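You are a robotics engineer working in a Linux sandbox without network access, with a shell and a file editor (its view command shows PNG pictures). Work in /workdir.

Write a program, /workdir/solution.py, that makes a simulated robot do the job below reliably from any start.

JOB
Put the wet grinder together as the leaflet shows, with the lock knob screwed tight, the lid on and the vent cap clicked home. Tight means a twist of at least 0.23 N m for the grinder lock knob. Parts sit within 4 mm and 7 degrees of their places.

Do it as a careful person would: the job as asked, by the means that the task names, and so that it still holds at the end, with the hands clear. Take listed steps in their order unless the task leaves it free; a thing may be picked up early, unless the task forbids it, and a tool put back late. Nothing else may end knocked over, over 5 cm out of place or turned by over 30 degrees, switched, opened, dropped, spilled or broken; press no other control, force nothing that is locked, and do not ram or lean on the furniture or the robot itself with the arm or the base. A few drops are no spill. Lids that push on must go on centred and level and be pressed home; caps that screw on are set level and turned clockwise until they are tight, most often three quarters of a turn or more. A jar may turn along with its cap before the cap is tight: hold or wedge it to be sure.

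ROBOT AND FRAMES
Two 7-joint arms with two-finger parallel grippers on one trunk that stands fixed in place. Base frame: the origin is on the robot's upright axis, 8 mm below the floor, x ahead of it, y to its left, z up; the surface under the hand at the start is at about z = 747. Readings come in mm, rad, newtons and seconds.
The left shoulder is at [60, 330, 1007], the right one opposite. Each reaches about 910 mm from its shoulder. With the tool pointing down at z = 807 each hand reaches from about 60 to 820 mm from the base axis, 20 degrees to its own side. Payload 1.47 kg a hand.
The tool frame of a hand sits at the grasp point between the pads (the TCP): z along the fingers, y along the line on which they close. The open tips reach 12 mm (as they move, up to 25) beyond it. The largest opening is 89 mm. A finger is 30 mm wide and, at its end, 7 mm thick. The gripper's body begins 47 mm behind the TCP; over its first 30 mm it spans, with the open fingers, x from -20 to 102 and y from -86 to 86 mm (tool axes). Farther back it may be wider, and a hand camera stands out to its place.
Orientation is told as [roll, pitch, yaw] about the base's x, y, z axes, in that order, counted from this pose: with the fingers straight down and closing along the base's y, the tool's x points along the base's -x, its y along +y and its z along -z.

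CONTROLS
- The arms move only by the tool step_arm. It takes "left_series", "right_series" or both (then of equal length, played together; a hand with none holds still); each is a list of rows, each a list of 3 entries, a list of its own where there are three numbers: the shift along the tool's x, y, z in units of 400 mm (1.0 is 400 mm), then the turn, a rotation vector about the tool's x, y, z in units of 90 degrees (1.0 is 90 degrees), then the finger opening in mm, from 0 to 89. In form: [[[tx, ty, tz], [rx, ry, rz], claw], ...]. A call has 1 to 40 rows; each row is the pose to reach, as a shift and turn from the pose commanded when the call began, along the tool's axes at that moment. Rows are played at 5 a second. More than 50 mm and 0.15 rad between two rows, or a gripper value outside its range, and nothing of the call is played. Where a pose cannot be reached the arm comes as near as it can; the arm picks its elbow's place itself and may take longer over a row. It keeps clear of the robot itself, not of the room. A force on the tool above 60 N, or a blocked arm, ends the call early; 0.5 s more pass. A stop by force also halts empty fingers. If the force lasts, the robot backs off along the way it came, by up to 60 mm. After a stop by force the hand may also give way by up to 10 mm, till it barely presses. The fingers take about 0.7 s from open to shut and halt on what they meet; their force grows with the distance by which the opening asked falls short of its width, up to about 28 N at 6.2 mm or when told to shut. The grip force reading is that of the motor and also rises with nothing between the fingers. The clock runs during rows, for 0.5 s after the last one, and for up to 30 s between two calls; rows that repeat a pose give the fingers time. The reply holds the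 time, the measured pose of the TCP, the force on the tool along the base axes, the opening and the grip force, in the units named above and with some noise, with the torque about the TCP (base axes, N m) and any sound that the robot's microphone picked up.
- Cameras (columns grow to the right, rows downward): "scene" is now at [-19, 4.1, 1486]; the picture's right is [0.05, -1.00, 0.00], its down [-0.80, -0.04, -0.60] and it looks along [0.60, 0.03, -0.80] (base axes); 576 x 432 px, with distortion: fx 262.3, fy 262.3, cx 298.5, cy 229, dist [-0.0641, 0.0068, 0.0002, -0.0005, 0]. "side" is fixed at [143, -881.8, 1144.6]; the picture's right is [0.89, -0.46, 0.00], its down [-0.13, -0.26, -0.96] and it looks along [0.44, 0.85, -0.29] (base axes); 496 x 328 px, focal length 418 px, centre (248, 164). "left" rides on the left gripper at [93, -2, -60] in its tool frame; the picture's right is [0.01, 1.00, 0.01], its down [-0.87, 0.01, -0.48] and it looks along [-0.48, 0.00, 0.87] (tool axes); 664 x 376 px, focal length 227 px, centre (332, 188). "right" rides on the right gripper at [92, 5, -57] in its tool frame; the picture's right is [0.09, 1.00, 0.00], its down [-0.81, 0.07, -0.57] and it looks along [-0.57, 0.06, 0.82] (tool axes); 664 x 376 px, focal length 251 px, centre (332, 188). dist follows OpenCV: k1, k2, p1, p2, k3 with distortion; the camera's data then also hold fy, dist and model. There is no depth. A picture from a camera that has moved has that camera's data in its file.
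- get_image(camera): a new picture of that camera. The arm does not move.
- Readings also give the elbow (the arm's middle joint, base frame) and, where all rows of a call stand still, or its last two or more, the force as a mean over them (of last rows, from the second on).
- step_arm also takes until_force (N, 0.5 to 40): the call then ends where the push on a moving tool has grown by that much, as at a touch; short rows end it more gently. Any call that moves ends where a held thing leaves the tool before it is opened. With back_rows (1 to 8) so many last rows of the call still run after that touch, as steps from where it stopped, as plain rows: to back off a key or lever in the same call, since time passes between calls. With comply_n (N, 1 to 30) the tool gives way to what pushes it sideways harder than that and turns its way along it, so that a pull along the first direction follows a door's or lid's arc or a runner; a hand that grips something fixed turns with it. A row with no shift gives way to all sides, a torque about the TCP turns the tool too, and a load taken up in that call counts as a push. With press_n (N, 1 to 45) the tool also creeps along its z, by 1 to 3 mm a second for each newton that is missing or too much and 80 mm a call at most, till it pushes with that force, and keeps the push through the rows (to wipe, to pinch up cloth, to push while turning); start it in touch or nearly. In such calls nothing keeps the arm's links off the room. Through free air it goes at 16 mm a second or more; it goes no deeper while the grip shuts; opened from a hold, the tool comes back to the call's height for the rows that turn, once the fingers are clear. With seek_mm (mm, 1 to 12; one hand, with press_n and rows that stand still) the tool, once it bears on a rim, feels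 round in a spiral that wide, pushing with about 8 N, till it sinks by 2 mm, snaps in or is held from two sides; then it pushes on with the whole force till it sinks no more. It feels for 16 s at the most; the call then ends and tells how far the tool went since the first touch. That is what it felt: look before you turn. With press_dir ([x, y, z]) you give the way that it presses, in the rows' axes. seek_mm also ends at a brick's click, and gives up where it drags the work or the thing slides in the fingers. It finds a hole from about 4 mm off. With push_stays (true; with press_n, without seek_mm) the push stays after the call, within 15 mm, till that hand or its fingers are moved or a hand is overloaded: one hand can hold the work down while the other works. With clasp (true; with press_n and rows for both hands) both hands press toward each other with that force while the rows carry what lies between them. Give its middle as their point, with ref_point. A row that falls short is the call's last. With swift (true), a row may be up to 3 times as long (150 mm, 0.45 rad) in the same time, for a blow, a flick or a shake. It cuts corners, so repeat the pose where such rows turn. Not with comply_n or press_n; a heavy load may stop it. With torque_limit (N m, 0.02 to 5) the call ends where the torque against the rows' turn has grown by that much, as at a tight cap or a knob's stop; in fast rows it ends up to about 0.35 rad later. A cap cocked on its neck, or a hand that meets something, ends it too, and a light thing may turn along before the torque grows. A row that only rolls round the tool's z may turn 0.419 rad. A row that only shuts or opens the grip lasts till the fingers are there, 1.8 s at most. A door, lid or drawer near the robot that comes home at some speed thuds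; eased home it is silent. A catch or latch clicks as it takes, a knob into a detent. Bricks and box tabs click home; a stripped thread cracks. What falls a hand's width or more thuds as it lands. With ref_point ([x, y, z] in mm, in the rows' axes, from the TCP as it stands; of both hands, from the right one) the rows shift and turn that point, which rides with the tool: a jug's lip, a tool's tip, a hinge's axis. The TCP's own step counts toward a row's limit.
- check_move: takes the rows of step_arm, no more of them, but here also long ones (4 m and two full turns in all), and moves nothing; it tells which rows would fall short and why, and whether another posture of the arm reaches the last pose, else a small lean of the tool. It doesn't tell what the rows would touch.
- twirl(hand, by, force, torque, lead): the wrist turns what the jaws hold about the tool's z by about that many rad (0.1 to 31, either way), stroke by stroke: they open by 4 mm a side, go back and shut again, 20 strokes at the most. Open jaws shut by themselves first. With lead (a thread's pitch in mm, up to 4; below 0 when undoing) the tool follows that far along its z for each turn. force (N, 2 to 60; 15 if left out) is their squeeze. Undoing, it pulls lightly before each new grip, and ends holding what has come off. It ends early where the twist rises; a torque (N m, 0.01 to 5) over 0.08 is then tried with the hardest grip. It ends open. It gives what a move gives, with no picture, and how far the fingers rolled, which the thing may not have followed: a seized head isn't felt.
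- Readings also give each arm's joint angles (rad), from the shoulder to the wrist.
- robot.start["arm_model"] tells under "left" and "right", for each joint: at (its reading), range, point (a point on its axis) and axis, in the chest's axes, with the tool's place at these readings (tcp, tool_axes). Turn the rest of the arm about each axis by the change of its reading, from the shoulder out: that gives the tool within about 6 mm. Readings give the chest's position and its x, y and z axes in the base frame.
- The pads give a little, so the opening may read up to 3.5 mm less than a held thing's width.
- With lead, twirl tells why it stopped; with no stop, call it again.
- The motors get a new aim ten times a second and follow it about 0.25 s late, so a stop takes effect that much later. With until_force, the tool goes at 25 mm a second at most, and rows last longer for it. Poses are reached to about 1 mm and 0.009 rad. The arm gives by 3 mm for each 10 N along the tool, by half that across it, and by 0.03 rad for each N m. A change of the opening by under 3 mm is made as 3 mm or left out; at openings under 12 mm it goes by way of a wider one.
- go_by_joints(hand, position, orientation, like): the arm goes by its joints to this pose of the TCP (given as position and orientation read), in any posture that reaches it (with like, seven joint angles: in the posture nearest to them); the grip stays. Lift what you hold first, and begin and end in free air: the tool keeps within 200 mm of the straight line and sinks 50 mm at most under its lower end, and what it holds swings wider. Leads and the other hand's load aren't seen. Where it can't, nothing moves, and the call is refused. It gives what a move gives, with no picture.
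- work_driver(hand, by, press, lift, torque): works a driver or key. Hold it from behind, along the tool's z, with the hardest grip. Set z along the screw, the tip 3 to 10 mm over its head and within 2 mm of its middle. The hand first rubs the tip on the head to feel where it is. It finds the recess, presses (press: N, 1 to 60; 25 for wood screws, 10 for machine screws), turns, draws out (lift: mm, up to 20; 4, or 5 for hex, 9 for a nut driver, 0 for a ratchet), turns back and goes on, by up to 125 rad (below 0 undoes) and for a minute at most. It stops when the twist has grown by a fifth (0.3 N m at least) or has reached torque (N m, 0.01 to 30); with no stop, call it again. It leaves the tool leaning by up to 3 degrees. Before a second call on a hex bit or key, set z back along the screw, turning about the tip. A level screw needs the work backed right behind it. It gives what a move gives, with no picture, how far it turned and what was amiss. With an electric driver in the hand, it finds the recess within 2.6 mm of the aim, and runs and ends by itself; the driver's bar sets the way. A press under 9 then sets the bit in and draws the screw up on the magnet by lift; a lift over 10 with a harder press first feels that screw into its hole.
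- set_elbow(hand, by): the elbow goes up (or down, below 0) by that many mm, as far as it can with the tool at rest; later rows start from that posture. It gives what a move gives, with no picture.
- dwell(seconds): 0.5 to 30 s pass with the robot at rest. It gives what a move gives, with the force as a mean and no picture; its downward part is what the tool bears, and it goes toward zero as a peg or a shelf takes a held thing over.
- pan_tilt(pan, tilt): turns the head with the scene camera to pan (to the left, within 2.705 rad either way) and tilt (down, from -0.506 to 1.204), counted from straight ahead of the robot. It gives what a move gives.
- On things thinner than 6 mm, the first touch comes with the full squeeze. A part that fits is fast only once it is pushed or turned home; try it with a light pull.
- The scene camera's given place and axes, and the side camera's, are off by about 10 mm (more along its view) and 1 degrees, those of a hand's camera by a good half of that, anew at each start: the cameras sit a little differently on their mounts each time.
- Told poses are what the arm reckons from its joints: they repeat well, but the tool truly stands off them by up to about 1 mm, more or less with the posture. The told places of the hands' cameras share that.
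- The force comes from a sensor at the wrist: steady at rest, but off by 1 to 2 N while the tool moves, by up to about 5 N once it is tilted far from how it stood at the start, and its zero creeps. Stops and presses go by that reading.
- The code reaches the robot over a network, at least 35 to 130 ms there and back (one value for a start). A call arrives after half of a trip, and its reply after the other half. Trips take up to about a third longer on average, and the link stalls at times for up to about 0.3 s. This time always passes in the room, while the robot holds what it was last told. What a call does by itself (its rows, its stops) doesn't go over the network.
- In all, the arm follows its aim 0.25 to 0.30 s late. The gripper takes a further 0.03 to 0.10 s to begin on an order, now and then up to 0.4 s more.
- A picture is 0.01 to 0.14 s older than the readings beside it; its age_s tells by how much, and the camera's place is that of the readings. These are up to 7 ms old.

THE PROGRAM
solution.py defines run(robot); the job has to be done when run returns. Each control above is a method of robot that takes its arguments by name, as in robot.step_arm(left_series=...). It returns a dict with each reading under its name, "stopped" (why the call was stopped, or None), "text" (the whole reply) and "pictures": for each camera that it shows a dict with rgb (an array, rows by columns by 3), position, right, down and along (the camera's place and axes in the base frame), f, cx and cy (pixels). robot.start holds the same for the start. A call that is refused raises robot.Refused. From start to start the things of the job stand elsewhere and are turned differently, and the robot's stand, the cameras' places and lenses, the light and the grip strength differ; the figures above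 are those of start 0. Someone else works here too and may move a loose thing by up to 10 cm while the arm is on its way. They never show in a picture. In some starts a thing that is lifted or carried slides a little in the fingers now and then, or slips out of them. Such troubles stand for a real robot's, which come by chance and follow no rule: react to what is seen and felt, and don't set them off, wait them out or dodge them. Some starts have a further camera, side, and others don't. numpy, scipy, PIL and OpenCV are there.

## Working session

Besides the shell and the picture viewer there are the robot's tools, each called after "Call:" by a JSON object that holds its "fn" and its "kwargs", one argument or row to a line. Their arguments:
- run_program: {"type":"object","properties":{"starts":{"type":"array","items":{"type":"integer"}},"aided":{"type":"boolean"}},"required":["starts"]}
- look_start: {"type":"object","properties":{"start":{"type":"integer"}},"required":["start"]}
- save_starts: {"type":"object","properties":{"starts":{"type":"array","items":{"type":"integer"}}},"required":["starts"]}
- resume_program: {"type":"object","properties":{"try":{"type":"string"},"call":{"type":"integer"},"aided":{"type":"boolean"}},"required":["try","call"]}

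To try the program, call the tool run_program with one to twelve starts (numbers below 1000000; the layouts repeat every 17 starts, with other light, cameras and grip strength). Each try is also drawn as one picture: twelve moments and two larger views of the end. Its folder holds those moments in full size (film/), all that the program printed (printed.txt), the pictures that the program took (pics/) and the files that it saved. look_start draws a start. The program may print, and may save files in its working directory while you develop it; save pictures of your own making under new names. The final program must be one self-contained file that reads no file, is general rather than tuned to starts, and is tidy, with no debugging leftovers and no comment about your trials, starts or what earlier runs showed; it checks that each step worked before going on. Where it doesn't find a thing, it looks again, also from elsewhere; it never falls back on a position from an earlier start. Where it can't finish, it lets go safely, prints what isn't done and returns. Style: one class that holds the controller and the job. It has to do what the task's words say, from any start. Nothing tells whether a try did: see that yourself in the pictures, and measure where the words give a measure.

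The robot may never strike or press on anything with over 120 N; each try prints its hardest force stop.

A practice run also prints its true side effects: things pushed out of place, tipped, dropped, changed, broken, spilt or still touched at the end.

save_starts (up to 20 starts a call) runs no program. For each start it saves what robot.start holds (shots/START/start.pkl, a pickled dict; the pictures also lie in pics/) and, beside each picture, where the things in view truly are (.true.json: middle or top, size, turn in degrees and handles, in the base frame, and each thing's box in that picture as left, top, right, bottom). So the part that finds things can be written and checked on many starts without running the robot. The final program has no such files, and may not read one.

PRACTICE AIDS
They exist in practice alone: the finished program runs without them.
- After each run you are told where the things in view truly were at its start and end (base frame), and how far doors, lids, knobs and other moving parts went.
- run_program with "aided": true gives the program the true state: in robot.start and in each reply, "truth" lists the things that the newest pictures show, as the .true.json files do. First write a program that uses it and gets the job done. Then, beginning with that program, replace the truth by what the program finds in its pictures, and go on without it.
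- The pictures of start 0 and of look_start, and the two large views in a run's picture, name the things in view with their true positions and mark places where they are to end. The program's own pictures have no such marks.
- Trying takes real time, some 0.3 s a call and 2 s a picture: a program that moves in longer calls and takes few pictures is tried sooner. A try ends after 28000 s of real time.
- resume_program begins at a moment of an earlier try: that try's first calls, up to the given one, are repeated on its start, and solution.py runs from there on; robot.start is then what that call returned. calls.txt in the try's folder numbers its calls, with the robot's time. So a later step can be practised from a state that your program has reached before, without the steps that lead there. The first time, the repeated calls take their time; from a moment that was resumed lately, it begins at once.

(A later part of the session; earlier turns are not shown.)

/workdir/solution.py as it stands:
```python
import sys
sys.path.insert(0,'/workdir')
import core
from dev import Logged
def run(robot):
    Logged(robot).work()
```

```bash
cd /workdir && cat src/d_sight.py && cat fake.py dev.py build.py ed.py
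```

```text
    # Seeing

    def picture(self, arm):
        """A view from a hand's camera, taken at rest."""
        self.call("dwell", seconds=0.5)
        shot = self.call("get_image", camera=arm.name)["pictures"][arm.name]
        view = make_view(shot, arm.name, self.tool(arm.name), float(self.reading(arm, "opening")))
        return adjust(view, arm.lens)

    def looks(self, arm, *wishes):
        """Views from those of some viewpoints that the hand can get to."""
        views = []
        for wish in wishes:
            try:
                self.travel(arm, self.viewpoint(arm, *wish))
            except Setback as setback:
                print(f"A view is left out: {setback}.")
                continue
            if not arm.held and arm.claw < WIDE_OPEN:
                self.grip(arm, WIDE_OPEN)
            views.append(self.picture(arm))
        return views

    def tour(self, arm, swing=0):
        """Views of the grinder and of the hand's side of the table."""
        k = arm.side
        wishes = ((-60, -40, 50, 400, -60 * k, 15), (-60, -40, 50, 400, 45 * k, 25), (-200, 60 * k - 35, 0, 330, 20 * k, 10),
                  (-170, 310 * k - 35, 0, 340, 0, 15), (-20, 330 * k - 35, 30, 340, -20 * k, 20))
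        return self.looks(arm, *[(self.place(x, y, z)[:3, 3], reach, around + swing, tilt) for x, y, z, reach, around, tilt in wishes])

    def scenery(self, without=None):
        """The placed solids that can hide something."""
        solids = placed("base", self.base, self.scale)[1:]
        for part in self.parts:
            if part is not without and part.pose is not None:
                solids += placed(part.kind, part.pose, self.scale)
        return solids

    def survey(self):
        """Finds the grinder, calibrates the hands' cameras on the scene and finds the parts."""
        views = []
        for arm in self.arms.values():
            self.swing(arm, arm.rest, postures(arm, arm.rest)[0][0])
        for arm in self.arms.values():
            own = []
            for y, azimuth in ((200, -15), (120, 0), (280, -35)):
                spot = shift(430, y * arm.side, 1090) @ attitude(azimuth * arm.side, 45)
                self.swing(arm, spot, postures(arm, spot)[0][0])
                own.append(self.picture(arm))
                self.base = rough_base(views + own)
                if self.base is not None:
                    break
            else:
                raise Setback("the grinder's base is not to be seen")
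            own += self.tour(arm)
            self.travel(arm, arm.rest)
            arm.lens = Record(offset=calibrate(own), white=colour_at(own, apply(self.base, circle(35, DECK, 24))),
                              table=colour_at(own, apply(self.base, round_board(45))))
            views += [adjust(view, arm.lens) for view in own]
        _, self.base, self.scale = fine_base(self.base, views)
        for arm in self.arms.values():
            self.level_camera(arm, [view for view in views if view.hand == arm.name])
        for kind in SEARCH_ORDER:
            self.parts.append(Record(kind=kind, pose=None, done=False, fast=kind not in FASTENED, decoys=[], tried=[], misses=[]))
            self.find(self.parts[-1], views)

    def level_camera(self, arm, views):
        """Corrects a camera's offset so that it sees the grinder at the height that both cameras agree on."""
        seen, _ = refine("base", self.base, self.scale, views, [], (9, 9, 9, 0, 0, 0, 0))
        upward = unit(np.mean([view.camera[2, :3] for view in views], 0))
        arm.lens.offset = arm.lens.offset @ shift(*upward * (self.base - seen)[2, 3])
        for view in views:
            adjust(view, arm.lens)

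    def rests(self, kind, spot, fallen=False):
        """The ways in which a part can rest about a spot: for each its poses and how loosely they hold."""
        radius, _, height = np.array(KINDS[kind].half) * self.scale
        board, step = self.base[2, 3], -TABLE * self.scale
        local = apply(inverse(self.base), spot)[0, :2] - BOARD[:2, 3] * self.scale
        beyond = abs(local) - BOARD_HALF * self.scale
        outward = self.base[:3, beyond.argmax()] * np.sign(local[beyond.argmax()])
        spins = [turn("z", angle) for angle in range(0, KINDS[kind].period, 10)]
        grounds = [board] * bool(beyond.max() < 12) + [board - step] * bool(beyond.max() > min(radius, height) - 12)
        found = [([shift(*spot[:2], ground + height) @ spin for spin in spins], LEVEL) for ground in grounds]
        if -10 < beyond.max() < radius + 12:
            frames = []
            for span in np.linspace(max(radius, 1.4 * step), max(2 * radius, 1.5 * step), 7):
                tilt = np.arcsin(step / span)
                out = (span - radius) * np.cos(tilt) + height * np.sin(tilt) - beyond.max()
                middle = (*(spot + out * outward)[:2], board - step + radius * np.sin(tilt) + height * np.cos(tilt))
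                if abs(out) < 12:
                    frames += [pose(Rotation.from_rotvec(np.cross(UP, outward) * tilt).as_matrix(), middle) @ spin for spin in spins]
            found += [(frames, TILTED)] * bool(frames)
        if fallen:
            lying = [turn("z", angle) @ turn(axis, 90) for angle in range(0, 360, 10) for axis in {"holder": "xy", "stone": "y"}.get(kind, "x")]
            found += [([shift(*spot[:2], ground + radius) @ frame for frame in lying], TILTED) for ground in grounds]
        return found

    def find(self, part, views, fallen=False):
        """Searches the views for a part, wherever it lies. Tells whether it was found."""
        kind, half = part.kind, np.array(KINDS[part.kind].half) * self.scale
        radius = 25.5 * self.scale if kind == "lid" else half[0]
        points = map_points(self.base[2, 3] + 1.8 * half[2])
        solids = self.solids(without=part)
        points[..., 2] += TABLE * (gaps(map_points(self.level(-5)), solids[1:2]) > 0)
        colour = colour_map(kind, views, points) * (gaps(points - 5 * UP, solids[2:]) > 0)
        merit = ring_mean(colour, 0, radius + 1) - 1.3 * ring_mean(colour, radius + 4, 1.5 * radius + 8)
        others, fits, least = self.scenery(without=part), [], 0.35 * merit.max()
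        shifts = lattice(PLAN, min(6 + 0.4 * radius, 18), 1.5)
        for _ in range(7):
            spot, worth = points.reshape(-1, 3)[merit.argmax()], merit.max()
            if worth < max(least, 0.03):
                break
            merit[np.linalg.norm(points - spot, axis=2) < 12 + radius / 2] = 0
            showing = [view for view in views if sample(view.free, project(view, spot[None]))[0] > 0.5]
            near = sorted(showing, key=lambda view: np.linalg.norm(view.camera[:3, 3] - spot))[:5]
            for frames, spread in self.rests(kind, spot, fallen) if near else ():
                score, frame = match(kind, frames, self.scale, near, others, shifts, spread)
                doubts = sum(distance(frame, decoy) < 10 for decoy in part.decoys)
                DEBUG.append((kind, worth, score, frame))
                if score > PLAIN:
                    fits.append((score * worth ** 1.5 * 0.6 ** doubts * (1 if spread is LEVEL else 0.85), frame))
        if fits:
            part.pose = max(fits, key=first)[1]
        return bool(fits)

    def sight(self, part, view):
        """Fits the pose of a part that is at rest to a view from close by."""
        spec = KINDS[part.kind]
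        frames = [about(part.pose[:3, 3], angle) @ part.pose for angle in range(-15, 16, 3) if abs(angle) < spec.period]
        spread = LEVEL if part.pose[2, 2] > 0.9999 else (5, 5, 0.1, 0.5, 0.5, 8, 0)
        score, frame = match(part.kind, frames, self.scale, [view], self.scenery(without=part), lattice(PLAN, 8, 1), spread)
        self.trace("sight", part.kind, score, frame)
        if score < PLAIN:
            part.decoys.append(part.pose)
            raise Setback(f"the {part.kind} is not where it was")
        part.pose = frame

    def sight_held(self, arm, view):
        """Fits the pose of the held part in the fingers to a view."""
        kind, believed = arm.held.kind, view.tool @ arm.hold
        axes = turn("z", heading(view.tool @ turn("z", 90)) - 90)[:3, :3]
        frames = [believed @ turn("z", spin) for spin in range(0, KINDS[kind].period if kind in ("coupling", "knob") else 1, 5)]
        score, frame = match(kind, frames, self.scale, [view], [], lattice(axes.T[::2], 14, 0.5),
                             (0.3, 0.02, 0.3, 0.03, 0.3, 0.1, 0), favour=0.7, axes=axes)
        self.trace("held", kind, score, frame, believed)
        if score > PLAIN:
            arm.hold = inverse(view.tool) @ unspun(kind, frame, believed)
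        arm.held.pose = view.tool @ arm.hold

    def sight_base(self, views, leeway):
        """Follows the grinder, and all that stands on its board, where the board has slid."""
        kind = "grinder" if self.part("drum").done else "base"
        others = [solid for part in self.parts if part.pose is not None for solid in placed(part.kind, part.pose, self.scale)]
        score, frame = match(kind, [self.base], self.scale, views, others, lattice(PLAN, leeway, 1),
                             leeway * np.array([0.1, 0.1, 0, 0, 0, 0.005, 0]))
        self.trace("base", "base", score, frame, self.base)
        if score < 0.2:
            return False
        for part in self.parts:
            if part.pose is not None and gaps(np.r_[part.pose[:2, 3], 0], self.solids()[1:2]) < 0:
                part.pose = frame @ inverse(self.base) @ part.pose
        self.base = frame
        return True

    def sight_seated(self, part, seat, views):
        """Looks for a part on its seat or on the way down to it. Tells whether it is there."""
        spec = KINDS[part.kind]
        frames = [seat @ turn("z", spin) for spin in range(-20, 21, 5) if abs(spin) < spec.period and part.kind not in ("stone", "wiper")]
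        heights = np.arange(-3, spec.gates[0] - spec.seat + 5, 0.7) * self.scale
        score, frame = match(part.kind, frames or [seat], self.scale, views, self.scenery(without=part),
                             heights[:, None] * UP, (0.1, 0.1, 1, 0.15, 0.15, 3, 0), favour=0.2)
        self.trace("seated", part.kind, score, frame, seat)
        if score > PLAIN:
            height = frame[2, 3] - seat[2, 3]
            part.pose = shift(z=-height if height < spec.blur else 0) @ frame
        return score > PLAIN

    def locate(self, part, slot):
        """Finds out where a part is now: at its seat, near where it was last, or anywhere."""
        busy = max(self.arms.values(), key=lambda arm: distance(arm.aim, arm.rest))
        seat, views = self.seat(part.kind, slot), []
        if part.pose is not None and aside(part.pose, seat) < 20:
            for swing in (0, 60 * busy.side):
                views += self.looks(busy, ((2 * seat + part.pose)[:3, 3] / 3, 190, swing, 30))
                if views and self.sight_base(views, 10) and self.sight_seated(part, self.seat(part.kind, slot), views):
                    return
        if part.pose is not None:
            spot = np.r_[part.pose[:2, 3], self.level(20)]
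            arm = self.arms[HANDS[int(spot[1] < 0)]]
            views = self.looks(arm, (spot, 300, -30, 5), (spot, 300, 30, 25), (spot, 340, 0, -10))
            if views and self.sight_base(views, 10) and self.find(part, views, fallen=True):
                return
        views = [view for arm in self.arms.values() for view in self.tour(arm)]
        if not (views and self.sight_base(views, 30) and self.find(part, views, fallen=True)):
            part.pose = None
            raise Setback(f"the {part.kind} is not to be seen")

# kinematic stand-in for the robot: checks the planning on real and random layouts.  fake.py real | seed0 n
import sys,copy,glob,io,contextlib,time,traceback
from t20 import *
import core
def track(arm,j,goal):
    j=j.copy()
    for _ in range(12):
        f,p,a=forward(arm,j[None]);e=np.r_[(goal[:3,3]-f[0,:3,3])/300,Rotation.from_matrix(goal[:3,:3]@f[0,:3,:3].T).as_rotvec()]
        if np.linalg.norm(e)<.001: break
        J=np.c_[np.cross(a[0],f[0,:3,3]-p[0])/300,a[0]].T
        j=np.clip(j+J.T@np.linalg.solve(J@J.T+.001*np.eye(6),e),arm.limits[:,0]+.05,arm.limits[:,1]-.05)
    return j,np.linalg.norm(e)<.01
class Fake(Off):
    def __init__(s,belief):
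        super().__init__(R);s.base,s.scale,s.parts,s.arms=pickle.loads(belief);s.out=[];s.info=[]
        for a in s.arms.values(): s.put(a,a.rest,postures(a,a.rest)[0][0]);a.aim=a.rest
    def put(s,a,T,j):
        s.state[a.name+'_position']=T[:3,3];s.state[a.name+'_orientation']=Rotation.from_matrix(T[:3,:3]@np.diag([-1.,1,-1])).as_euler('xyz');s.state[a.name+'_joint angles']=j
    def follow(s,a,poses,**k):
        j=s.reading(a,'joint angles')
        for P,Q in zip([a.aim,*poses],poses):
            assert distance(P,Q)<=50 and Rotation.from_matrix(P[:3,:3].T@Q[:3,:3]).magnitude()<.15 and len(poses)<=40
            j,ok=track(a,j,Q)
            if not ok: s.out.append('REACH:'+s.kind+':'+[f.name for f in traceback.extract_stack() if f.name not in('glide','nudge','follow')][-1]);a.aim=P;return False
            s.put(a,Q,j)
        a.aim=poses[-1];s.state[a.name+'_opening']=a.width if a.held else a.claw;return True
    def swing(s,a,goal,j):
        if j[5]<-.2: return False
        a.aim=goal;s.put(a,goal,j);return True
    def survey(s): pass
    def picture(s,a): return 1
    def sight(s,*a): pass
    def sight_held(s,*a): pass
    def sight_base(s,*a): return True
    def sight_seated(s,part,seat,views):
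        if part.kind!='seal': part.pose=seat
        return True
    def find(s,part,*a,**k): return part.pose is not None
    def seize(s,a,part,hold):
        a.held,a.hold,a.width=part,inverse(hold.tool),hold.width;a.source=a.aim@a.hold;s.grip(a,hold.width-10)
    def lower(s,a,final,short):
        s.heard='snap';s.info.append(f"{a.held.kind[:3]}{a.name[0].upper()}{desc(final).split('lean ')[1].replace(' roll ','/').replace('/-0','').replace('/0','')}"+(f'+{short}' if short else ''))
        return s.glide(a,shift(z=short)@final)
    def screw(s,a):
        k=a.held;k.pose,a.held=a.aim@a.hold,None;ax=s.base[:3,3];st,n=s.strokes(a,k,ax);s.info.append(f'stroke{n}')
        s.orbit(a,ax,heading(st@inverse(a.aim)));s.orbit(a,ax,-n-24)
    def stopover(s,*a):
        r=super().stopover(*a);s.info.append('PIVOT');return r
    def trace(s,what,kind,*a):
        s.out.append(s.kind+': '+kind)
        if len(s.out)>2: raise Setback('stop')
    def mount(s,kind,slot): s.kind=kind;super().mount(kind,slot)
def real(): return {f.split('start')[1].split('/')[0]:open(f,'rb').read() for f in sorted(glob.glob('runs/02[4-9]*/state42.pkl')+glob.glob('runs/03*/state42.pkl'))}
def layout(seed):
    g=np.random.default_rng(seed);A=Fake(open('runs/024_start0/state42.pkl','rb').read());A.scale=g.uniform(.97,1.06)
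    A.base=shift(g.uniform(575,760),g.uniform(-135,140),g.uniform(742,761))@turn('z',g.uniform(-12,12))
    for p in A.parts: p.pose=None
    ys={'stone':[4,101],'wiper':[-130.5,-84]}
    for p in sorted(A.parts,key=lambda p:p.kind not in('drum','lid','stone','wiper')):
        k=p.kind;h=KINDS[k].half;y0=ys[k].pop() if k in ys else 0
        for _ in range(999):
            if k=='stone': x,y,a=-159+g.normal(0,3),y0+g.normal(0,5),g.choice([-90,90])+g.normal(0,3)
            elif k=='wiper': x,y,a=-156+g.normal(0,5),y0+g.normal(0,12),g.choice([0,0,0,0,180])+g.normal(0,6)
            elif k in('drum','lid'): x,y,a=g.uniform(-20,70),(g.uniform(255,345) if k=='drum' else g.uniform(-440,-295)),0
            else: x,y,a=g.uniform(-300,-110),(g.uniform(50,365) if k in('seal','coupling','bush','holder') else g.uniform(-460,-140)),g.uniform(0,360)
            if k not in('stone','wiper','drum','lid') and g.random()<.08: y=g.uniform(-460,365)
            b=(abs(np.array([x,y])-BOARD[:2,3])-BOARD_HALF).max()
            if 0<b<h[0]:
                if k not in('drum','lid'): continue
                b=0
            P=A.place(x,y,h[2]+TABLE*(b>0))@turn('z',a);pts=apply(P,A.skin(k));so=A.solids()
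            if P[0,3]>285 and gaps(np.c_[pts[:,:2],np.full(len(pts),A.level(-20))],so[2:7]+so[14:] if k in ys else so[2:]).min()>13: break
        p.pose=P
    return pickle.dumps((A.base,A.scale,A.parts,A.arms))
def one(a):
    n,b=a;A=Fake(b or layout(n));o=io.StringIO()
    with contextlib.redirect_stdout(o): A.work()
    t=o.getvalue();return n,A.base[:2,3].round(),'ok' if 'together' in t else 'FAIL',A.out,t.count('left out'),' '.join(A.info)
if __name__=='__main__':
    from multiprocessing import Pool
    verbose=sys.argv[1]=='real' or ',' in sys.argv[1]
    jobs=[j for j in real().items() if len(sys.argv)<3 or j[0] in sys.argv[2:]] if sys.argv[1]=='real' else [(n,None) for n in (eval(sys.argv[1]) if verbose else range(int(sys.argv[1]),int(sys.argv[2])))]
    good=0
    for r in Pool(2).imap(one,jobs):
        good+=r[2]=='ok'
        if verbose or r[3] or r[4] or r[2]!='ok': print(*r[:6 if verbose else 5],flush=True)
    print(good,'of',len(jobs))
import pickle,time,os
from truthlib import *
def vec(M): return np.r_[M[:3,3],Rotation.from_matrix(M[:3,:3]).as_rotvec(degrees=True)]
class Logged(Assembler):
    def __init__(s,robot):
        super().__init__(robot); s.log=open('log.txt','w',buffering=1); s.n=0; s.shotfile=open('shots.pkl','wb'); s.nshot=0; s.tag='survey'; s.t0=time.time()
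    def read_arm(s,h):
        if 'arm_model' not in s.state: s.state['arm_model']=pickle.load(open('/workdir/shots/0/start.pkl','rb'))['arm_model']
        return super().read_arm(h)
    def call(s,control,**a):
        t=time.time()
        try: r=super().call(control,**a);s.tc=getattr(s,'tc',0)+time.time()-t
        except Setback as e:
            print('REFUSED',e,a,file=s.log);s.n+=1;raise
        s.n+=1
        if control=='get_image':
            h=a['camera'];c=dict(r['pictures'][h]); c['tag']=s.tag; c['cam']=h
            c['state']={k:v for k,v in s.state.items() if k not in('pictures','text','truth','arm_model')}; c['truth']=r.get('truth'); c['belief']=s.belief()
            pickle.dump(c,s.shotfile); s.shotfile.flush(); s.nshot+=1
        elif control!='dwell':
            h=a.get('hand') or ('left' if 'left_series' in a else 'right')
            extra={k:v for k,v in r.items() if not k.startswith(('left_','right_','chest','head','text','truth','pictures','stopped','time')) and 'joints allow' not in k}
            print(s.n,r.get('time_s'),control[:5],h[0],desc(s.tool(h)),'F',r[h+'_ft_force'],r[h+'_torque'],'o',r[h+'_opening'],r[h+'_gripper_force'],{k:v for k,v in a.items() if k in('until_force','press_n','torque_limit','seek_mm')} or '',(r['stopped'] or '')[:90],extra or '',file=s.log)
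        return r
    most=3
    def lower(s,arm,final,short):
        r=super().lower(arm,final,short);s.note(arm,arm.held,f'lowered {r} {arm.aim[2,3]-final[2,3]:.1f}/{short} {arm.name[0]} {desc(final).split("]")[1]}');return r
    def screw(s,arm):
        import re
        n=re.findall(r'start(\d+)',os.getcwd())
        if n and int(n[0]) in eval(open('/workdir/noscrew.txt').read()):
            KINDS['knob'].blur=9;return
        super().screw(arm)
    def belief(s): return pickle.dumps((s.base,s.scale,s.parts,s.arms))
    def true(s,kind,P):
        T=[t for t in s.state.get('truth') or [] if NAMES.get(t['name'])==kind]
        return min(T,key=lambda t:np.linalg.norm(t['centre']-P[:3,3])) if T else None
    def local(s,p): return (apply(inverse(s.base),np.array([p],float))[0]/s.scale).round(1)
    def note(s,arm,part,tag):
        P=s.tool(arm.name)@arm.hold if arm.held else part.pose;t=s.true(part.kind,P)
        print('##',s.n,part.kind,tag,s.local(P[:3,3]),*(('err',(P[:3,3]-t['centre']).round(1),'tilt',t['tilt'],'yaw',t['yaw']) if t else ()),file=s.log)
    def trace(s,what,kind,score=0,P=None,Q=None):
        if P is None:
            print('##',s.n,what,kind,file=s.log);s.save();s.fails+=1
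            if s.fails>=s.most: raise Setback('DEV STOP')
            return
        t=s.true(kind,P)
        print('##',s.n,f'p{s.nshot-1}',what,kind,round(score,2),s.local(P[:3,3]),'t',round(angle_between(P[:3,2],UP),1),*(('moved',(P-Q)[:3,3].round(1)) if Q is not None and what!='base' else ()),*(('err',(P[:3,3]-t['centre']).round(1),'tilt',t['tilt']) if t else ()),*(('yaw',round(heading(P),1),t['yaw']) if t and kind in('holder','stone','wiper') else ()),file=s.log)
    def save(s): open(f'state{s.n}.pkl','wb').write(s.belief())
    def find(s,part,views,fallen=False):
        DEBUG.clear();r=super().find(part,views,fallen);L=sorted(DEBUG,key=lambda d:-d[1]**1.5*d[2])
        if r: s.trace('find w%.2f next%s'%(L[0][1],[(round(float(d[1]),2),round(float(d[2]),2)) for d in L if distance(d[3],part.pose)>20][:1]),part.kind,L[0][2],part.pose)
        else: print('##',s.n,'NOT FOUND',part.kind,[(round(d[1],2),round(d[2],2)) for d in L[:2]],file=s.log)
        return r
    def mount(s,kind,slot):
        s.tag=kind;s.fails=0;s.save();print('==',s.n,kind,slot,'sim',s.state['time_s'],'real',round(time.time()-s.t0),'calls',round(getattr(s,'tc',0)),file=s.log)
        super().mount(kind,slot)
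    def resume(s,run,n):
        import core
        s.base,s.scale,s.parts,s.arms=pickle.load(open(f'/workdir/runs/{run}/state{n}.pkl','rb'));s.n=n
        s.survey=lambda:None
        core.STEPS=core.STEPS[sum(p.done for p in s.parts):]
        return s
import glob,re,sys
s=''.join(open(f).read() for f in sorted(glob.glob('/workdir/src/*.py')))
open('/workdir/core.py','w').write(s)
clean=''.join(l for l in s.splitlines(True) if not re.search(r'self\.note\(|self\.trace\(|DEBUG',l))
open('/workdir/final.py','w').write(clean)
mode=sys.argv[1] if len(sys.argv)>1 else None
head="import sys\nsys.path.insert(0,'/workdir')\nimport core\nfrom dev import Logged\ndef run(robot):\n"
if mode=='final': open('/workdir/solution.py','w').write(clean)
if mode=='dev': open('/workdir/solution.py','w').write(head+(f"    core.STEPS=core.STEPS[:{sys.argv[2]}]\n" if len(sys.argv)>2 else '')+"    Logged(robot).work()\n")
if mode=='resume': open('/workdir/solution.py','w').write(head+(f"    core.STEPS=core.STEPS[:{sys.argv[4]}]\n" if len(sys.argv)>4 else '')+f"    Logged(robot).resume({sys.argv[2]!r},{sys.argv[3]}).work()\n")
def sub(f,a,b,n=1):
    f={'a':'src/a_geometry.py','b':'src/b_vision.py','c':'src/c_arm.py','d':'src/d_sight.py','e':'src/e_job.py'}.get(f,f)
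    s=open(f).read();assert s.count(a)>=1,(f,a);open(f,'w').write(s.replace(a,b) if n==0 else s.replace(a,b,n))
def method(f,name,new):
    import re
    f={'a':'src/a_geometry.py','b':'src/b_vision.py','c':'src/c_arm.py','d':'src/d_sight.py','e':'src/e_job.py'}.get(f,f)
    s=open(f).read();m=re.search(r'^( *)def '+name+r'\(.*\n(?:\1 .*\n|\n(?=\1 ))*',s,re.M);assert m,name
    open(f,'w').write(s[:m.start()]+new+s[m.end():])
```

```bash
cd /workdir && cat src/b_vision.py
```

```text
def ring(radius, lobes=0, depth=0.0):
    """A round outline, anticlockwise, with lobes if it has any."""
    count = 6 * lobes or 4 * int(2.5 * np.sqrt(radius))
    angles = np.arange(count) * 2 * np.pi / count
    return (radius + depth * np.cos(lobes * angles))[:, None] * np.c_[np.cos(angles), np.sin(angles)]


def mirrored(*upper):
    """An outline from its upper half, given from right to left."""
    return np.array([*upper, *[(x, -y) for x, y in upper[::-1]]], float)


def quartered(*first):
    """An outline from its first quarter."""
    return mirrored(*first, *[(-x, y) for x, y in first[::-1]])


def extrusion(outer, low, high, hole=None, frame=np.eye(4), sharp=True):
    """A solid that is an outline drawn out along z. Only a sharp one has edges to be seen."""
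    loops = [outer] if hole is None else [outer, hole[::-1]]
    corners = np.vstack(loops)
    before, after = (np.vstack([np.roll(loop, k, 0) for loop in loops]) - corners for k in (1, -1))
    spacing = 1.5 + np.ptp(outer, axis=0).max() / 50
    counts = np.maximum(1, np.round(np.linalg.norm(after, axis=1) / spacing)).astype(int)
    shares = np.concatenate([(np.arange(count) + 0.5) / count for count in counts])
    sides = np.repeat(np.arange(len(corners)), counts)
    return Record(corners=corners, before=before, after=after, low=low, high=high, frame=frame, sharp=sharp,
                  rim=corners[sides] + shares[:, None] * after[sides], along=unit(after[sides]),
                  heights=np.arange(low + spacing / 2, high, spacing),
                  size=np.hypot(np.linalg.norm(outer, axis=1).max(), (high - low) / 2))


def tube(radius, low, high, bore=0.0, **more):
    return extrusion(ring(radius), low, high, ring(bore) if bore else None, **more)


AXLE = turn("y", 90)
BOARD, BOARD_HALF = shift(-80.2, -37.5), np.array([196.5, 375.5])
SHAPES = {
    "fingers": [extrusion(quartered((half_x, half_y)), low, high, frame=shift(y=side * (WIDE_OPEN / 2 + y)), sharp=high == 0)
                for half_x, half_y, y, low, high in ((15, 3.5, 4.3, -38, 0), (11, 4, 11.8, -45, -12)) for side in (1, -1)],
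    "base": [extrusion(quartered(BOARD_HALF), -0.5, 0, frame=BOARD),
             extrusion(quartered((94, 120), (69, 145.5)), 0, DECK - 0.5, frame=shift(y=-46.9), sharp=False),
             extrusion(quartered((79, 42)), DECK, TOWER_TOP, frame=shift(y=SOCKET_Y), sharp=False),
             tube(56.5, DECK - 2, DECK + 0.8), tube(20.7, TOWER_TOP - 1, SOCKET_TOP, 16.2, frame=shift(y=SOCKET_Y)),
             tube(7.5, DECK, ROUND_TOP), extrusion(quartered((3.75, 6.6)), ROUND_TOP - 1, FLATS_TOP),
             tube(3.6, FLATS_TOP - 1, SHAFT_TOP)],
    "seal": [tube(16.9, -5.65, 5.65, 8.4)],
    "coupling": [extrusion(ring(24.5, 12, 1.0), -8.5, 8.5, ring(8.4))],
    "drum": [tube(90, 46.8, 47.2, 86.2), tube(88.4, -46.1, 47, 86.4), tube(10.7, -46.1, 23.8, 7.7),
             tube(87, -46.1, -27, 7.9, sharp=False)],
    "bush": [tube(20.7, -5.65, 5.65, 12.6)],
    "holder": [extrusion(quartered((17.5, 10.4), (24.5, 10.4), (24.5, 4.8), (27.7, 4.8), (27.7, 13.1), (9.3, 13.1),
                                   (9.3, 27.7), (3, 27.7), (3, 24), (6.7, 24), (6.7, 17.3)),
                         -27.3, 27.3, quartered((6.8, 4)))],
    "stone": [tube(30.8, -24.5, 11.3, frame=AXLE), tube(28.5, -27, 13.8, frame=AXLE),
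              tube(3.75, 13, 24, frame=AXLE), tube(9, 23, 26.8, frame=AXLE)],
    "wiper": [extrusion(mirrored((30, 5.65), (25.3, 5.65), (25.3, 2.1), (13, 2.1)), -20, 31.5),
              extrusion(mirrored((14, 5.65), (-24.5, 5.65)), 16.5, 31.5),
              extrusion(mirrored((14, 2.35), (-30, 2.35)), -31.5, 17)],
    "keeper": [tube(27.2, -5.2, 5.2, 4.6)],
    "spring": [tube(8, -9.8, 9.5, 5.9)],
    "collar": [tube(13.1, -5.2, 5.2, 4.6)],
    "knob": [extrusion(ring(15.8, 8, 0.9), -3, 9.3)],
    "lid": [tube(25.5, 1, 21.6, 22.5), tube(91, -14, -12, 90.9)],
    "vent": [tube(23.5, -7.5, 7.5)],
}
SHAPES["grinder"] = [*SHAPES["base"], tube(90, RIM_TOP - 0.2, RIM_TOP + 0.2, 86.2)]

# The middle and the spread of each thing's redness, blueness and brightness.
COLOURS = {
    **dict.fromkeys(("base", "grinder", "fingers"), ((0, 0, 0), (9, 9, 9))),
    **dict.fromkeys(("coupling", "knob"), ((0, 0, -1.4), (0.15, 0.13, 0.75))),
    **dict.fromkeys(("disc", "vent"), ((0, 0, -0.05), (0.13, 0.13, 0.6))),
    "housing": ((0.6, 0.07, -0.3), (0.42, 0.13, 0.8)),
    "board": ((-0.31, -0.14, -0.65), (0.17, 0.15, 0.7)),
    "seal": ((-0.34, 0.58, -0.6), (0.22, 0.2, 1.2)),
    "drum": ((0, 0, -0.55), (0.17, 0.15, 0.8)),
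    "bush": ((0.85, -0.25, -0.25), (0.32, 0.45, 0.8)),
    "holder": ((0, 0, -0.1), (0.13, 0.13, 0.8)),
    "stone": ((0, 0, -0.8), (0.12, 0.12, 1.1)),
    "wiper": ((-0.52, 0.3, -0.4), (0.35, 0.18, 1.2)),
    "keeper": ((0.17, -0.95, -0.05), (0.2, 0.55, 0.55)),
    "spring": ((-0.02, 0, -0.6), (0.16, 0.15, 1.1)),
    "collar": ((0.23, -0.78, -0.7), (0.2, 0.33, 0.9)),
    "lid": ((0.72, 0.03, -0.75), (0.37, 0.17, 0.7)),
}


def cross2(a, b):
    return a[..., 0] * b[..., 1] - a[..., 1] * b[..., 0]


def placed(kind, frame, scale):
    """The solids of a thing with their placements in the room."""
    return [(solid, frame @ np.diag([scale, scale, scale, 1]) @ solid.frame) for solid in SHAPES[kind]]


def hidden(points, eye, solids):
    """Which points the placed solids hide from an eye."""
    result, middle = np.zeros(len(points), bool), points.mean(0)
    spread, sight = np.linalg.norm(points - middle, axis=1).max(), unit(eye - middle)
    for solid, placement in solids:
        centre = apply(placement, UP * (solid.low + solid.high) / 2)[0] - middle
        if np.linalg.norm(centre - max(centre @ sight, 0) * sight) > 1.1 * solid.size + spread:
            continue
        local = np.linalg.inv(placement)
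        start = apply(local, points)
        ray = apply(local, eye) - start + 1e-9
        enter, leave = np.sort(np.clip(((solid.low, solid.high) - start[:, 2:]) / ray[:, 2:], 0, 1)).T
        some = np.flatnonzero((leave > enter) & ~result)
        offset, ray = solid.corners - start[some, None, :2], ray[some, None]
        side, slope = cross2(ray, offset), cross2(ray, solid.after)
        met = np.where((side > 0) != (side + slope > 0), cross2(offset, solid.after) / (slope + 1e-12), np.inf)
        earlier = (met < enter[some, None]).sum(1)
        result[some] = (earlier % 2 == 1) | ((met < leave[some, None]).sum(1) > earlier)
    return result


def edges(solids, eye, others):
    """Points on the edges of placed solids that an eye sees, and the edges' directions."""
    points, directions = [], []
    for solid, placement in solids:
        if not solid.sharp:
            continue
        toward = apply(np.linalg.inv(placement), eye)[:, :2] - solid.corners
        grazed = (cross2(solid.before, toward) * cross2(solid.after, toward) > 0) & (cross2(solid.after, solid.before) > 0)
        posts = (solid.corners - 0.03 * unit(unit(solid.before) + unit(solid.after)))[grazed]
        rim = solid.rim + 0.03 * solid.along[:, ::-1] * (1, -1)
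        local = [np.c_[rim, np.full(len(rim), z)] for z in (solid.low, solid.high)]
        local.append(np.c_[np.repeat(posts, len(solid.heights), 0), np.tile(solid.heights, len(posts))])
        level = np.c_[solid.along, np.zeros(len(rim))]
        points.append(apply(placement, np.vstack(local)))
        directions.append(np.vstack([level, level, np.tile(UP, (len(local[2]), 1))]) @ placement[:3, :3].T)
    points, directions = np.vstack(points), unit(np.vstack(directions))
    sight = unit(eye - points)
    seen = ~hidden(points + 0.3 * sight, eye, solids + others) & (abs((sight * directions).sum(1)) < 0.97)
    return points[seen], directions[seen]


def make_view(shot, hand, tool, opening):
    """A picture of a hand's camera with the camera's told pose and the pixels that the fingers leave free."""
    axes = Rotation.from_matrix(np.array([shot["right"], shot["down"], shot["along"]]).T).as_matrix()
    view = Record(raw=np.array(shot["rgb"], np.uint8), camera=pose(axes, shot["position"]), hand=hand, tool=tool, opening=opening,
                  focal=shot["f"], centre=np.array([shot["cx"], shot["cy"]]) - 0.5)
    view.told = view.camera
    return view


def adjust(view, lens):
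    """Applies what is known of its camera to a view: its offset, and how white and the table look in it."""
    palest = view.raw.min(2)
    white = lens.white if lens else view.raw[palest >= np.percentile(palest, 99)].mean(0)
    view.camera, view.table = (view.told @ lens.offset, tints(lens.table / white)) if lens else (view.told, None)
    view.rgb, view.cues = (view.raw / white).astype(np.float32), {}
    covered = np.ones(view.raw.shape[:2], np.uint8)
    covered[1:-1, 1:-1] = 0
    for piece in [*finger_pieces(view.opening), box_points((-20, -60, -50), (28, 60, -43), 60)]:
        pixels = project(view, apply(view.tool, piece))
        cv2.fillConvexPoly(covered, cv2.convexHull(np.clip(pixels, -3000, 3000).round().astype(np.int32)), 1)
    view.free = 1 - cv2.dilate(covered, np.ones((7, 7), np.uint8)).astype(np.float32)
    return view


def project(view, points):
    local = (points - view.camera[:3, 3]) @ view.camera[:3, :3]
    return view.focal * local[..., :2] / np.maximum(local[..., 2:], 1) + view.centre


def sample(image, pixels, method=cv2.INTER_LINEAR):
    """An image's values at pixels; zero outside it."""
    if not pixels.size:
        return np.zeros((*pixels.shape[:-1], *image.shape[2:]))
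    grid = pixels.reshape(len(pixels), -1, 2).astype(np.float32)
    return cv2.remap(image, grid, None, method).reshape(*pixels.shape[:-1], *image.shape[2:])


def lattice(directions, extent, step):
    """The points of a grid along some directions, out to a distance."""
    steps = np.arange(-(extent // step), extent // step + 1) * step
    points = np.array(list(itertools.product(steps, repeat=len(directions)))) @ np.array(directions)
    return points[np.linalg.norm(points, axis=1) < extent + step / 2]


def motion(offset):
    """The pose for three shifts and a rotation vector."""
    return pose(Rotation.from_rotvec(offset[3:6], degrees=True).as_matrix(), offset[:3])


def tints(rgb):
    """Redness, blueness and brightness, as logarithms, of colours in which white is 1."""
    logs = np.log(rgb + 0.06)
    return np.stack([logs[..., 0] - logs[..., 1], logs[..., 2] - logs[..., 1], np.log(rgb.max(-1) + 0.06)], -1)


def likeness(shades, middle, spread):
    return (1 / (1 + (((shades - middle) / spread) ** 2).sum(-1) ** 3)).astype(np.float32)


def cues(view, kind):
    """Images that show a kind of thing in a view: its colour, the channels with its edges, and their directions."""
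    if kind not in view.cues:
        smooth = cv2.GaussianBlur(view.rgb, (0, 0), 0.7)
        shades = tints(smooth)
        colour = likeness(shades, *COLOURS[kind])
        if view.table is not None:
            colour *= 1 - likeness(shades, view.table, (0.14, 0.1, 0.7))
        grey = 0.06 if kind == "stone" else 0.33
        channels = smooth @ np.float32([[grey, 0.7, -0.4], [grey, -0.7, -0.4], [grey, 0, 0.8]])
        level = cv2.GaussianBlur(view.rgb.mean(2), (0, 0), 2) + 0.15
        dy, dx = (part / level[..., None] for part in np.gradient(channels, axis=(0, 1)))
        power = cv2.dilate((dx ** 2 + dy ** 2).sum(2), np.ones((3, 3))) + 0.035 ** 2
        weight = 0.25 + 0.75 * cv2.dilate(colour, np.ones((5, 5)))
        grain = np.dstack([(dx ** 2 - dy ** 2).sum(2), 2 * (dx * dy).sum(2)]) * (weight / power)[..., None]
        view.cues = {kind: Record(colour=colour * view.free, channels=channels, level=level, weight=weight * view.free,
                                  grain=cv2.GaussianBlur(grain, (0, 0), 0.6) * view.free[..., None])}
    return view.cues[kind]


def colour_map(kind, views, points):
    """The share of the views in which each point has the colour of a thing."""
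    pixels = [project(view, points) for view in views]
    total = sum(sample(cues(view, kind).colour, at) for view, at in zip(views, pixels))
    return total / (0.2 + sum(sample(view.free, at) for view, at in zip(views, pixels)))


def ring_mean(cells, inner, outer):
    """The mean of a map over a ring round each cell."""
    steps = np.arange(-(outer // CELL), outer // CELL + 1) * CELL
    radii = np.hypot(steps, steps[:, None])
    kernel = (radii >= inner) & (radii <= outer)
    return cv2.filter2D(cells, -1, kernel / kernel.sum())


def map_points(height):
    """The cells of a level map of the work place."""
    x, y = np.meshgrid(np.arange(200, 950, CELL), np.arange(-720, 720, CELL))
    return np.dstack([x, y, np.full(x.shape, height)])


def drawn(view, solids, others):
    """The visible edge points of placed solids, their pixels, and the edges' normals in the picture."""
    points, directions = edges(solids, view.camera[:3, 3], others)
    pixels = project(view, points)
    return points, pixels, unit(project(view, points + 0.1 * directions) - pixels)[:, ::-1] * (1, -1)


def support(kind, frame, scale, views, others, shifts=np.zeros((1, 3))):
    """How well the views show a thing's edges, for each shift of its pose."""
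    total, count = np.zeros(len(shifts)), np.full(len(shifts), 12.0)
    for view in views:
        points, _, normals = drawn(view, placed(kind, frame, scale), others)
        if len(points):
            pixels, (u, v) = project(view, points + shifts[:, None]), normals.T
            total += (sample(cues(view, kind).grain, pixels) * np.c_[u * u - v * v, 2 * u * v]).sum((1, 2))
            count += sample(view.free, pixels).sum(1)
    return total / count


def nearest_edges(view, kind, pixels, normals, reach):
    """How far along its normal the best edge lies from each pixel, and how much it counts."""
    cue, steps = cues(view, kind), np.arange(-reach - 1, reach + 1.1, 0.25)
    track = pixels[:, None] + steps[:, None] * normals[:, None]
    across = normals[:, None, ::-1] * (1, -1)
    profile = sum(sample(cue.channels, track + k * across, cv2.INTER_CUBIC) for k in (-1, 0, 1)) / 3
    slope = np.linalg.norm(profile[:, 4:] - profile[:, :-4], axis=2) / (sample(cue.level, pixels)[:, None] + 1e-3)
    left, middle, right, steps = slope[:, :-4], slope[:, 2:-2], slope[:, 4:], steps[4:-4]
    peak = (middle >= slope[:, 1:-3]) & (middle > slope[:, 3:-1])
    merit = peak * middle * sample(cue.weight, track[:, 4:-4])
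    rows, best = np.arange(len(pixels)), (merit / (1 + (steps / reach) ** 2)).argmax(1)
    between = 0.25 * (right - left) / np.maximum(2 * middle - left - right, 1e-6)
    return steps[best] + np.clip(between[rows, best], -0.2, 0.2), merit[rows, best] ** 2 / (merit[rows, best] ** 2 + 0.06 ** 2)


def refine(kind, frame, scale, views, others, spread, prior=None, axes=np.eye(3), reaches=(3, 2, 1.5, 1.5)):
    """Fits a thing's pose and scale to the edges in the views.

    Spread tells how far its shifts along the axes, its turns about them and its scale may differ from the prior.
    """
    prior, first_scale, stiffness = frame if prior is None else prior, scale, np.diag(np.maximum(spread, 1e-5) ** -2.0)
    for reach in reaches:
        rows, offsets, weights = [], [], []
        for view in views:
            points, pixels, normals = drawn(view, placed(kind, frame, scale), others)
            offset, weight = nearest_edges(view, kind, pixels, normals, reach)
            depth = np.maximum((points - view.camera[:3, 3]) @ view.camera[:3, 2], 1)
            slopes = np.c_[normals * view.focal, -((pixels - view.centre) * normals).sum(1)] / depth[:, None]
            slopes, levers = slopes @ view.camera[:3, :3].T, points - frame[:3, 3]
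            rows.append(np.c_[slopes @ axes, np.radians(np.cross(levers, slopes)) @ axes, (slopes * levers).sum(1)])
            offsets.append(offset)
            weights.append(weight * 200 / (weight.sum() + 30))
        rows, offsets, weights = np.vstack(rows), np.concatenate(offsets), np.concatenate(weights)
        twist = Rotation.from_matrix(frame[:3, :3] @ prior[:3, :3].T).as_rotvec(degrees=True)
        apart = np.r_[(frame[:3, 3] - prior[:3, 3]) @ axes, twist @ axes, scale / first_scale - 1]
        step = np.zeros(7)
        for tolerance in (reach, reach / 2, reach / 3, reach / 3):
            weighted = rows.T * weights / (1 + ((offsets - rows @ step) / tolerance) ** 2)
            step = np.linalg.solve(weighted @ rows + stiffness, weighted @ offsets - stiffness @ apart)
        pivot = pose(axes, frame[:3, 3])
        frame, scale = pivot @ motion(step) @ inverse(pivot) @ frame, scale * (1 + step[6])
    return frame, scale


def match(kind, frames, scale, views, others, shifts, spread, favour=0.0, **how):
    """The best fit of a thing from several first guesses, each tried at all shifts: its support and its pose.

    Favour is the extra weight of small shifts.
    """
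    guesses, weights = [], 1 + favour / (1 + (shifts ** 2).sum(1) / 9)
    for frame in frames:
        scores = weights * support(kind, frame, scale, views, others, shifts)
        guesses.append((scores.max(), shift(*shifts[scores.argmax()]) @ frame))
    fits = [refine(kind, frame, scale, views, others, spread, **how)[0] for _, frame in sorted(guesses, key=first)[-2:]]
    return max(((support(kind, fit, scale, views, others)[0], fit) for fit in fits), key=first)


def round_board(margin):
    """Points round the board's edge, in the grinder's frame."""
    return apply(BOARD, extrusion(quartered(BOARD_HALF + margin), 0, 1).rim @ PLAN)


def rough_base(views):
    """The grinder's frame from its white disc on the red housing and from the green board, or None."""
    points = map_points(ROUGH_BOARD + DECK)
    merit = ring_mean(colour_map("disc", views, points), 0, 54) * ring_mean(colour_map("housing", views, points), 62, 82)
    if merit.max() < 0.25:
        return None
    frames = np.array([shift(*points.reshape(-1, 3)[merit.argmax()] - DECK * UP) @ turn("z", yaw) for yaw in range(360)])
    inside, outside = (colour_map("board", views, apply(frames, round_board(margin))) for margin in (-15, 35))
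    return frames[(inside.mean(1) - outside.mean(1)).argmax()]


def fine_base(frame, views):
    """The grinder's support, frame and scale, fitted from a rough frame."""
    fits = [refine("base", frame, scale, views, [], (15, 15, 15, 0, 0, 5, 0.05), reaches=(12, 9, 7, 5, 3, 2, 1.5, 1.5))
            for scale in (0.98, 1.02, 1.06)]
    return max(((support("base", *fit, views, [])[0], *fit) for fit in fits), key=first)


def colour_at(views, points):
    """The usual colour of some points in the views of one camera."""
    pixels = [project(view, points) for view in views]
    return np.median(np.vstack([sample(view.raw, at)[sample(view.free, at) > 0.9] for view, at in zip(views, pixels)]), 0)


def fingertips(views):
    """Where the middle between the open fingertips appears, in the frame of the camera that took the views."""
    one = views[0]
    still = Record(rgb=np.max([view.rgb for view in views], 0), camera=inverse(one.tool) @ one.camera,
                   focal=one.focal, centre=one.centre, free=np.ones_like(one.free), table=None, cues={})
    _, tips = match("fingers", [shift(z=tip_reach(WIDE_OPEN))], 1, [still], [],
                    lattice(np.eye(3), 10, 1.25), (9, 9, 9, 0, 0, 0, 0))
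    return apply(inverse(still.camera), tips[:3, 3])[0]


def calibrate(views):
    """The offset of a camera from its told pose that makes matched points meet and puts the fingers in their place."""
    finder, matcher, found, pairs = cv2.SIFT_create(1500, enable_precise_upscale=True), cv2.BFMatcher(), [], []
    for view in views:
        grey = cv2.convertScaleAbs(view.rgb.mean(2), alpha=220)
        spots, marks = finder.detectAndCompute(grey, cv2.erode(view.free, np.ones((31, 31))).astype(np.uint8))
        rays = (np.array([spot.pt for spot in spots]) - view.centre) / view.focal
        found.append((np.c_[rays, np.ones(len(rays))], marks))
    for a, b in itertools.combinations(range(len(views)), 2):
        pairs += [(a, b, found[a][0][best.queryIdx], found[b][0][best.trainIdx])
                  for best, second in matcher.knnMatch(found[a][1], found[b][1], k=2) if best.distance < 0.72 * second.distance]
    a, b, rays_a, rays_b = map(np.array, zip(*pairs))
    told = np.array([view.told for view in views])

    def misses(offset, tips, trust):
        cameras = told @ motion(offset)
        axes_a, axes_b, baseline = cameras[a, :3, :3], cameras[b, :3, :3], cameras[b, :3, 3] - cameras[a, :3, 3]
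        lines_a = np.einsum("nij,ni->nj", axes_a, np.cross(baseline, np.einsum("nij,nj->ni", axes_b, rays_b)))
        lines_b = np.einsum("nij,ni->nj", axes_b, np.cross(baseline, np.einsum("nij,nj->ni", axes_a, rays_a)))
        miss = (lines_a * rays_a).sum(1) / np.linalg.norm(np.c_[lines_a[:, :2], lines_b[:, :2]], axis=1) * views[0].focal
        astray = apply(inverse(views[0].tool) @ cameras[0], tips)[0] - UP * tip_reach(WIDE_OPEN)
        return np.r_[np.sign(miss) * tolerance * np.sqrt(np.log1p((miss / tolerance) ** 2)),
                     trust * astray, offset / (40, 40, 40, 4, 4, 4)]

    offset = np.zeros(6)
    for tolerance in (4, 1, 0.4):
        offset = least_squares(misses, offset, args=(UP, 0)).x
    for view in views:
        view.camera = view.told @ motion(offset)
    tips = fingertips(views)
    return motion(least_squares(misses, offset, args=(tips, 5)).x)
```

```bash
cd /workdir && python build.py dev && time OMP_NUM_THREADS=1 timeout 560 python fake.py real 2>&1 | tail -30; cat t25.py
```

```text
0 [660.   6.] ok ['REACH:knob:rise', 'REACH:knob:rise'] 0 seaL60 couL40+36 druL35 busL40+21 holL40 stoL0 stoR0 PIVOT wipL15 wipR10 keeR30 sprR28 colR25 knoL25 stroke135 venR10 lidR30
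4 [617.  20.] ok [] 0 seaL60 couL40+36 druL35 busL-30+14 holL40 stoL0 stoR0 wipL10 wipR10 keeR30 sprR28 colR25 knoR28 stroke135 venR10 lidR30
10 [587. 136.] ok [] 0 seaL50+70 seaL60 couR40+48 druL35 busL40+28 holL40 stoL0 stoL0 wipL10 wipL15 keeL25 sprR28 colL25 knoL28 stroke135 venL15 lidR30
14 [591.  95.] FAIL ['seal: the left hand has no free way', 'seal: no hold takes the seal to its place', 'seal: no hold takes the seal to its place'] 0 
2 [614.  71.] FAIL ['wiper: no hold takes the wiper to its place', 'wiper: no hold takes the wiper to its place', 'wiper: no hold takes the wiper to its place'] 0 seaL60 couL40+36 druL35 busL25+45 holL40 stoL0 stoL0
3 [654.  46.] FAIL ['REACH:seal:travel', "seal: the left hand can't follow its way", 'REACH:seal:travel', "seal: the left hand can't follow its way"] 0 seaL55+70
7 [ 608. -126.] ok [] 0 seaL60 couL60 druL35 busL40+28 holL40 stoR0 stoR5 wipR15 wipR10 keeR30 sprR30 colR26 knoR28 stroke135 venR15 lidR30
4 of 7
from fake import *
A=Off(R);A.base,A.scale,A.parts,A.arms=pickle.load(open('runs/025_start1/state286.pkl','rb'))
part=A.part('stone');so=A.solids(without=part)
for slot in(90,):
  seat=A.seat('stone',slot)
  for h in grasps('stone',A.scale):
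    if h.lean in(-15,0,15,30) and h.cost%1>=0 and abs(h.cost-((h.lean-5)/15)**2-.1)<.01:
      for roll in(-30,-24,-18,-12,12,18,24,30):
        T=seat@turn('x',roll)@h.tool
        if T[0,2]>0: print(h.side,h.lean,roll,[[int(postures(a,shift(z=z)@T)[1][0]) for z in(0,80,93,123)] for a in A.arms.values()],A.clearance([shift(z=z)@T for z in(0,6,12,18,24)],h.width+6,so[2:]).round())
real	1m21.187s
user	2m39.543s
sys	0m0.314s
```

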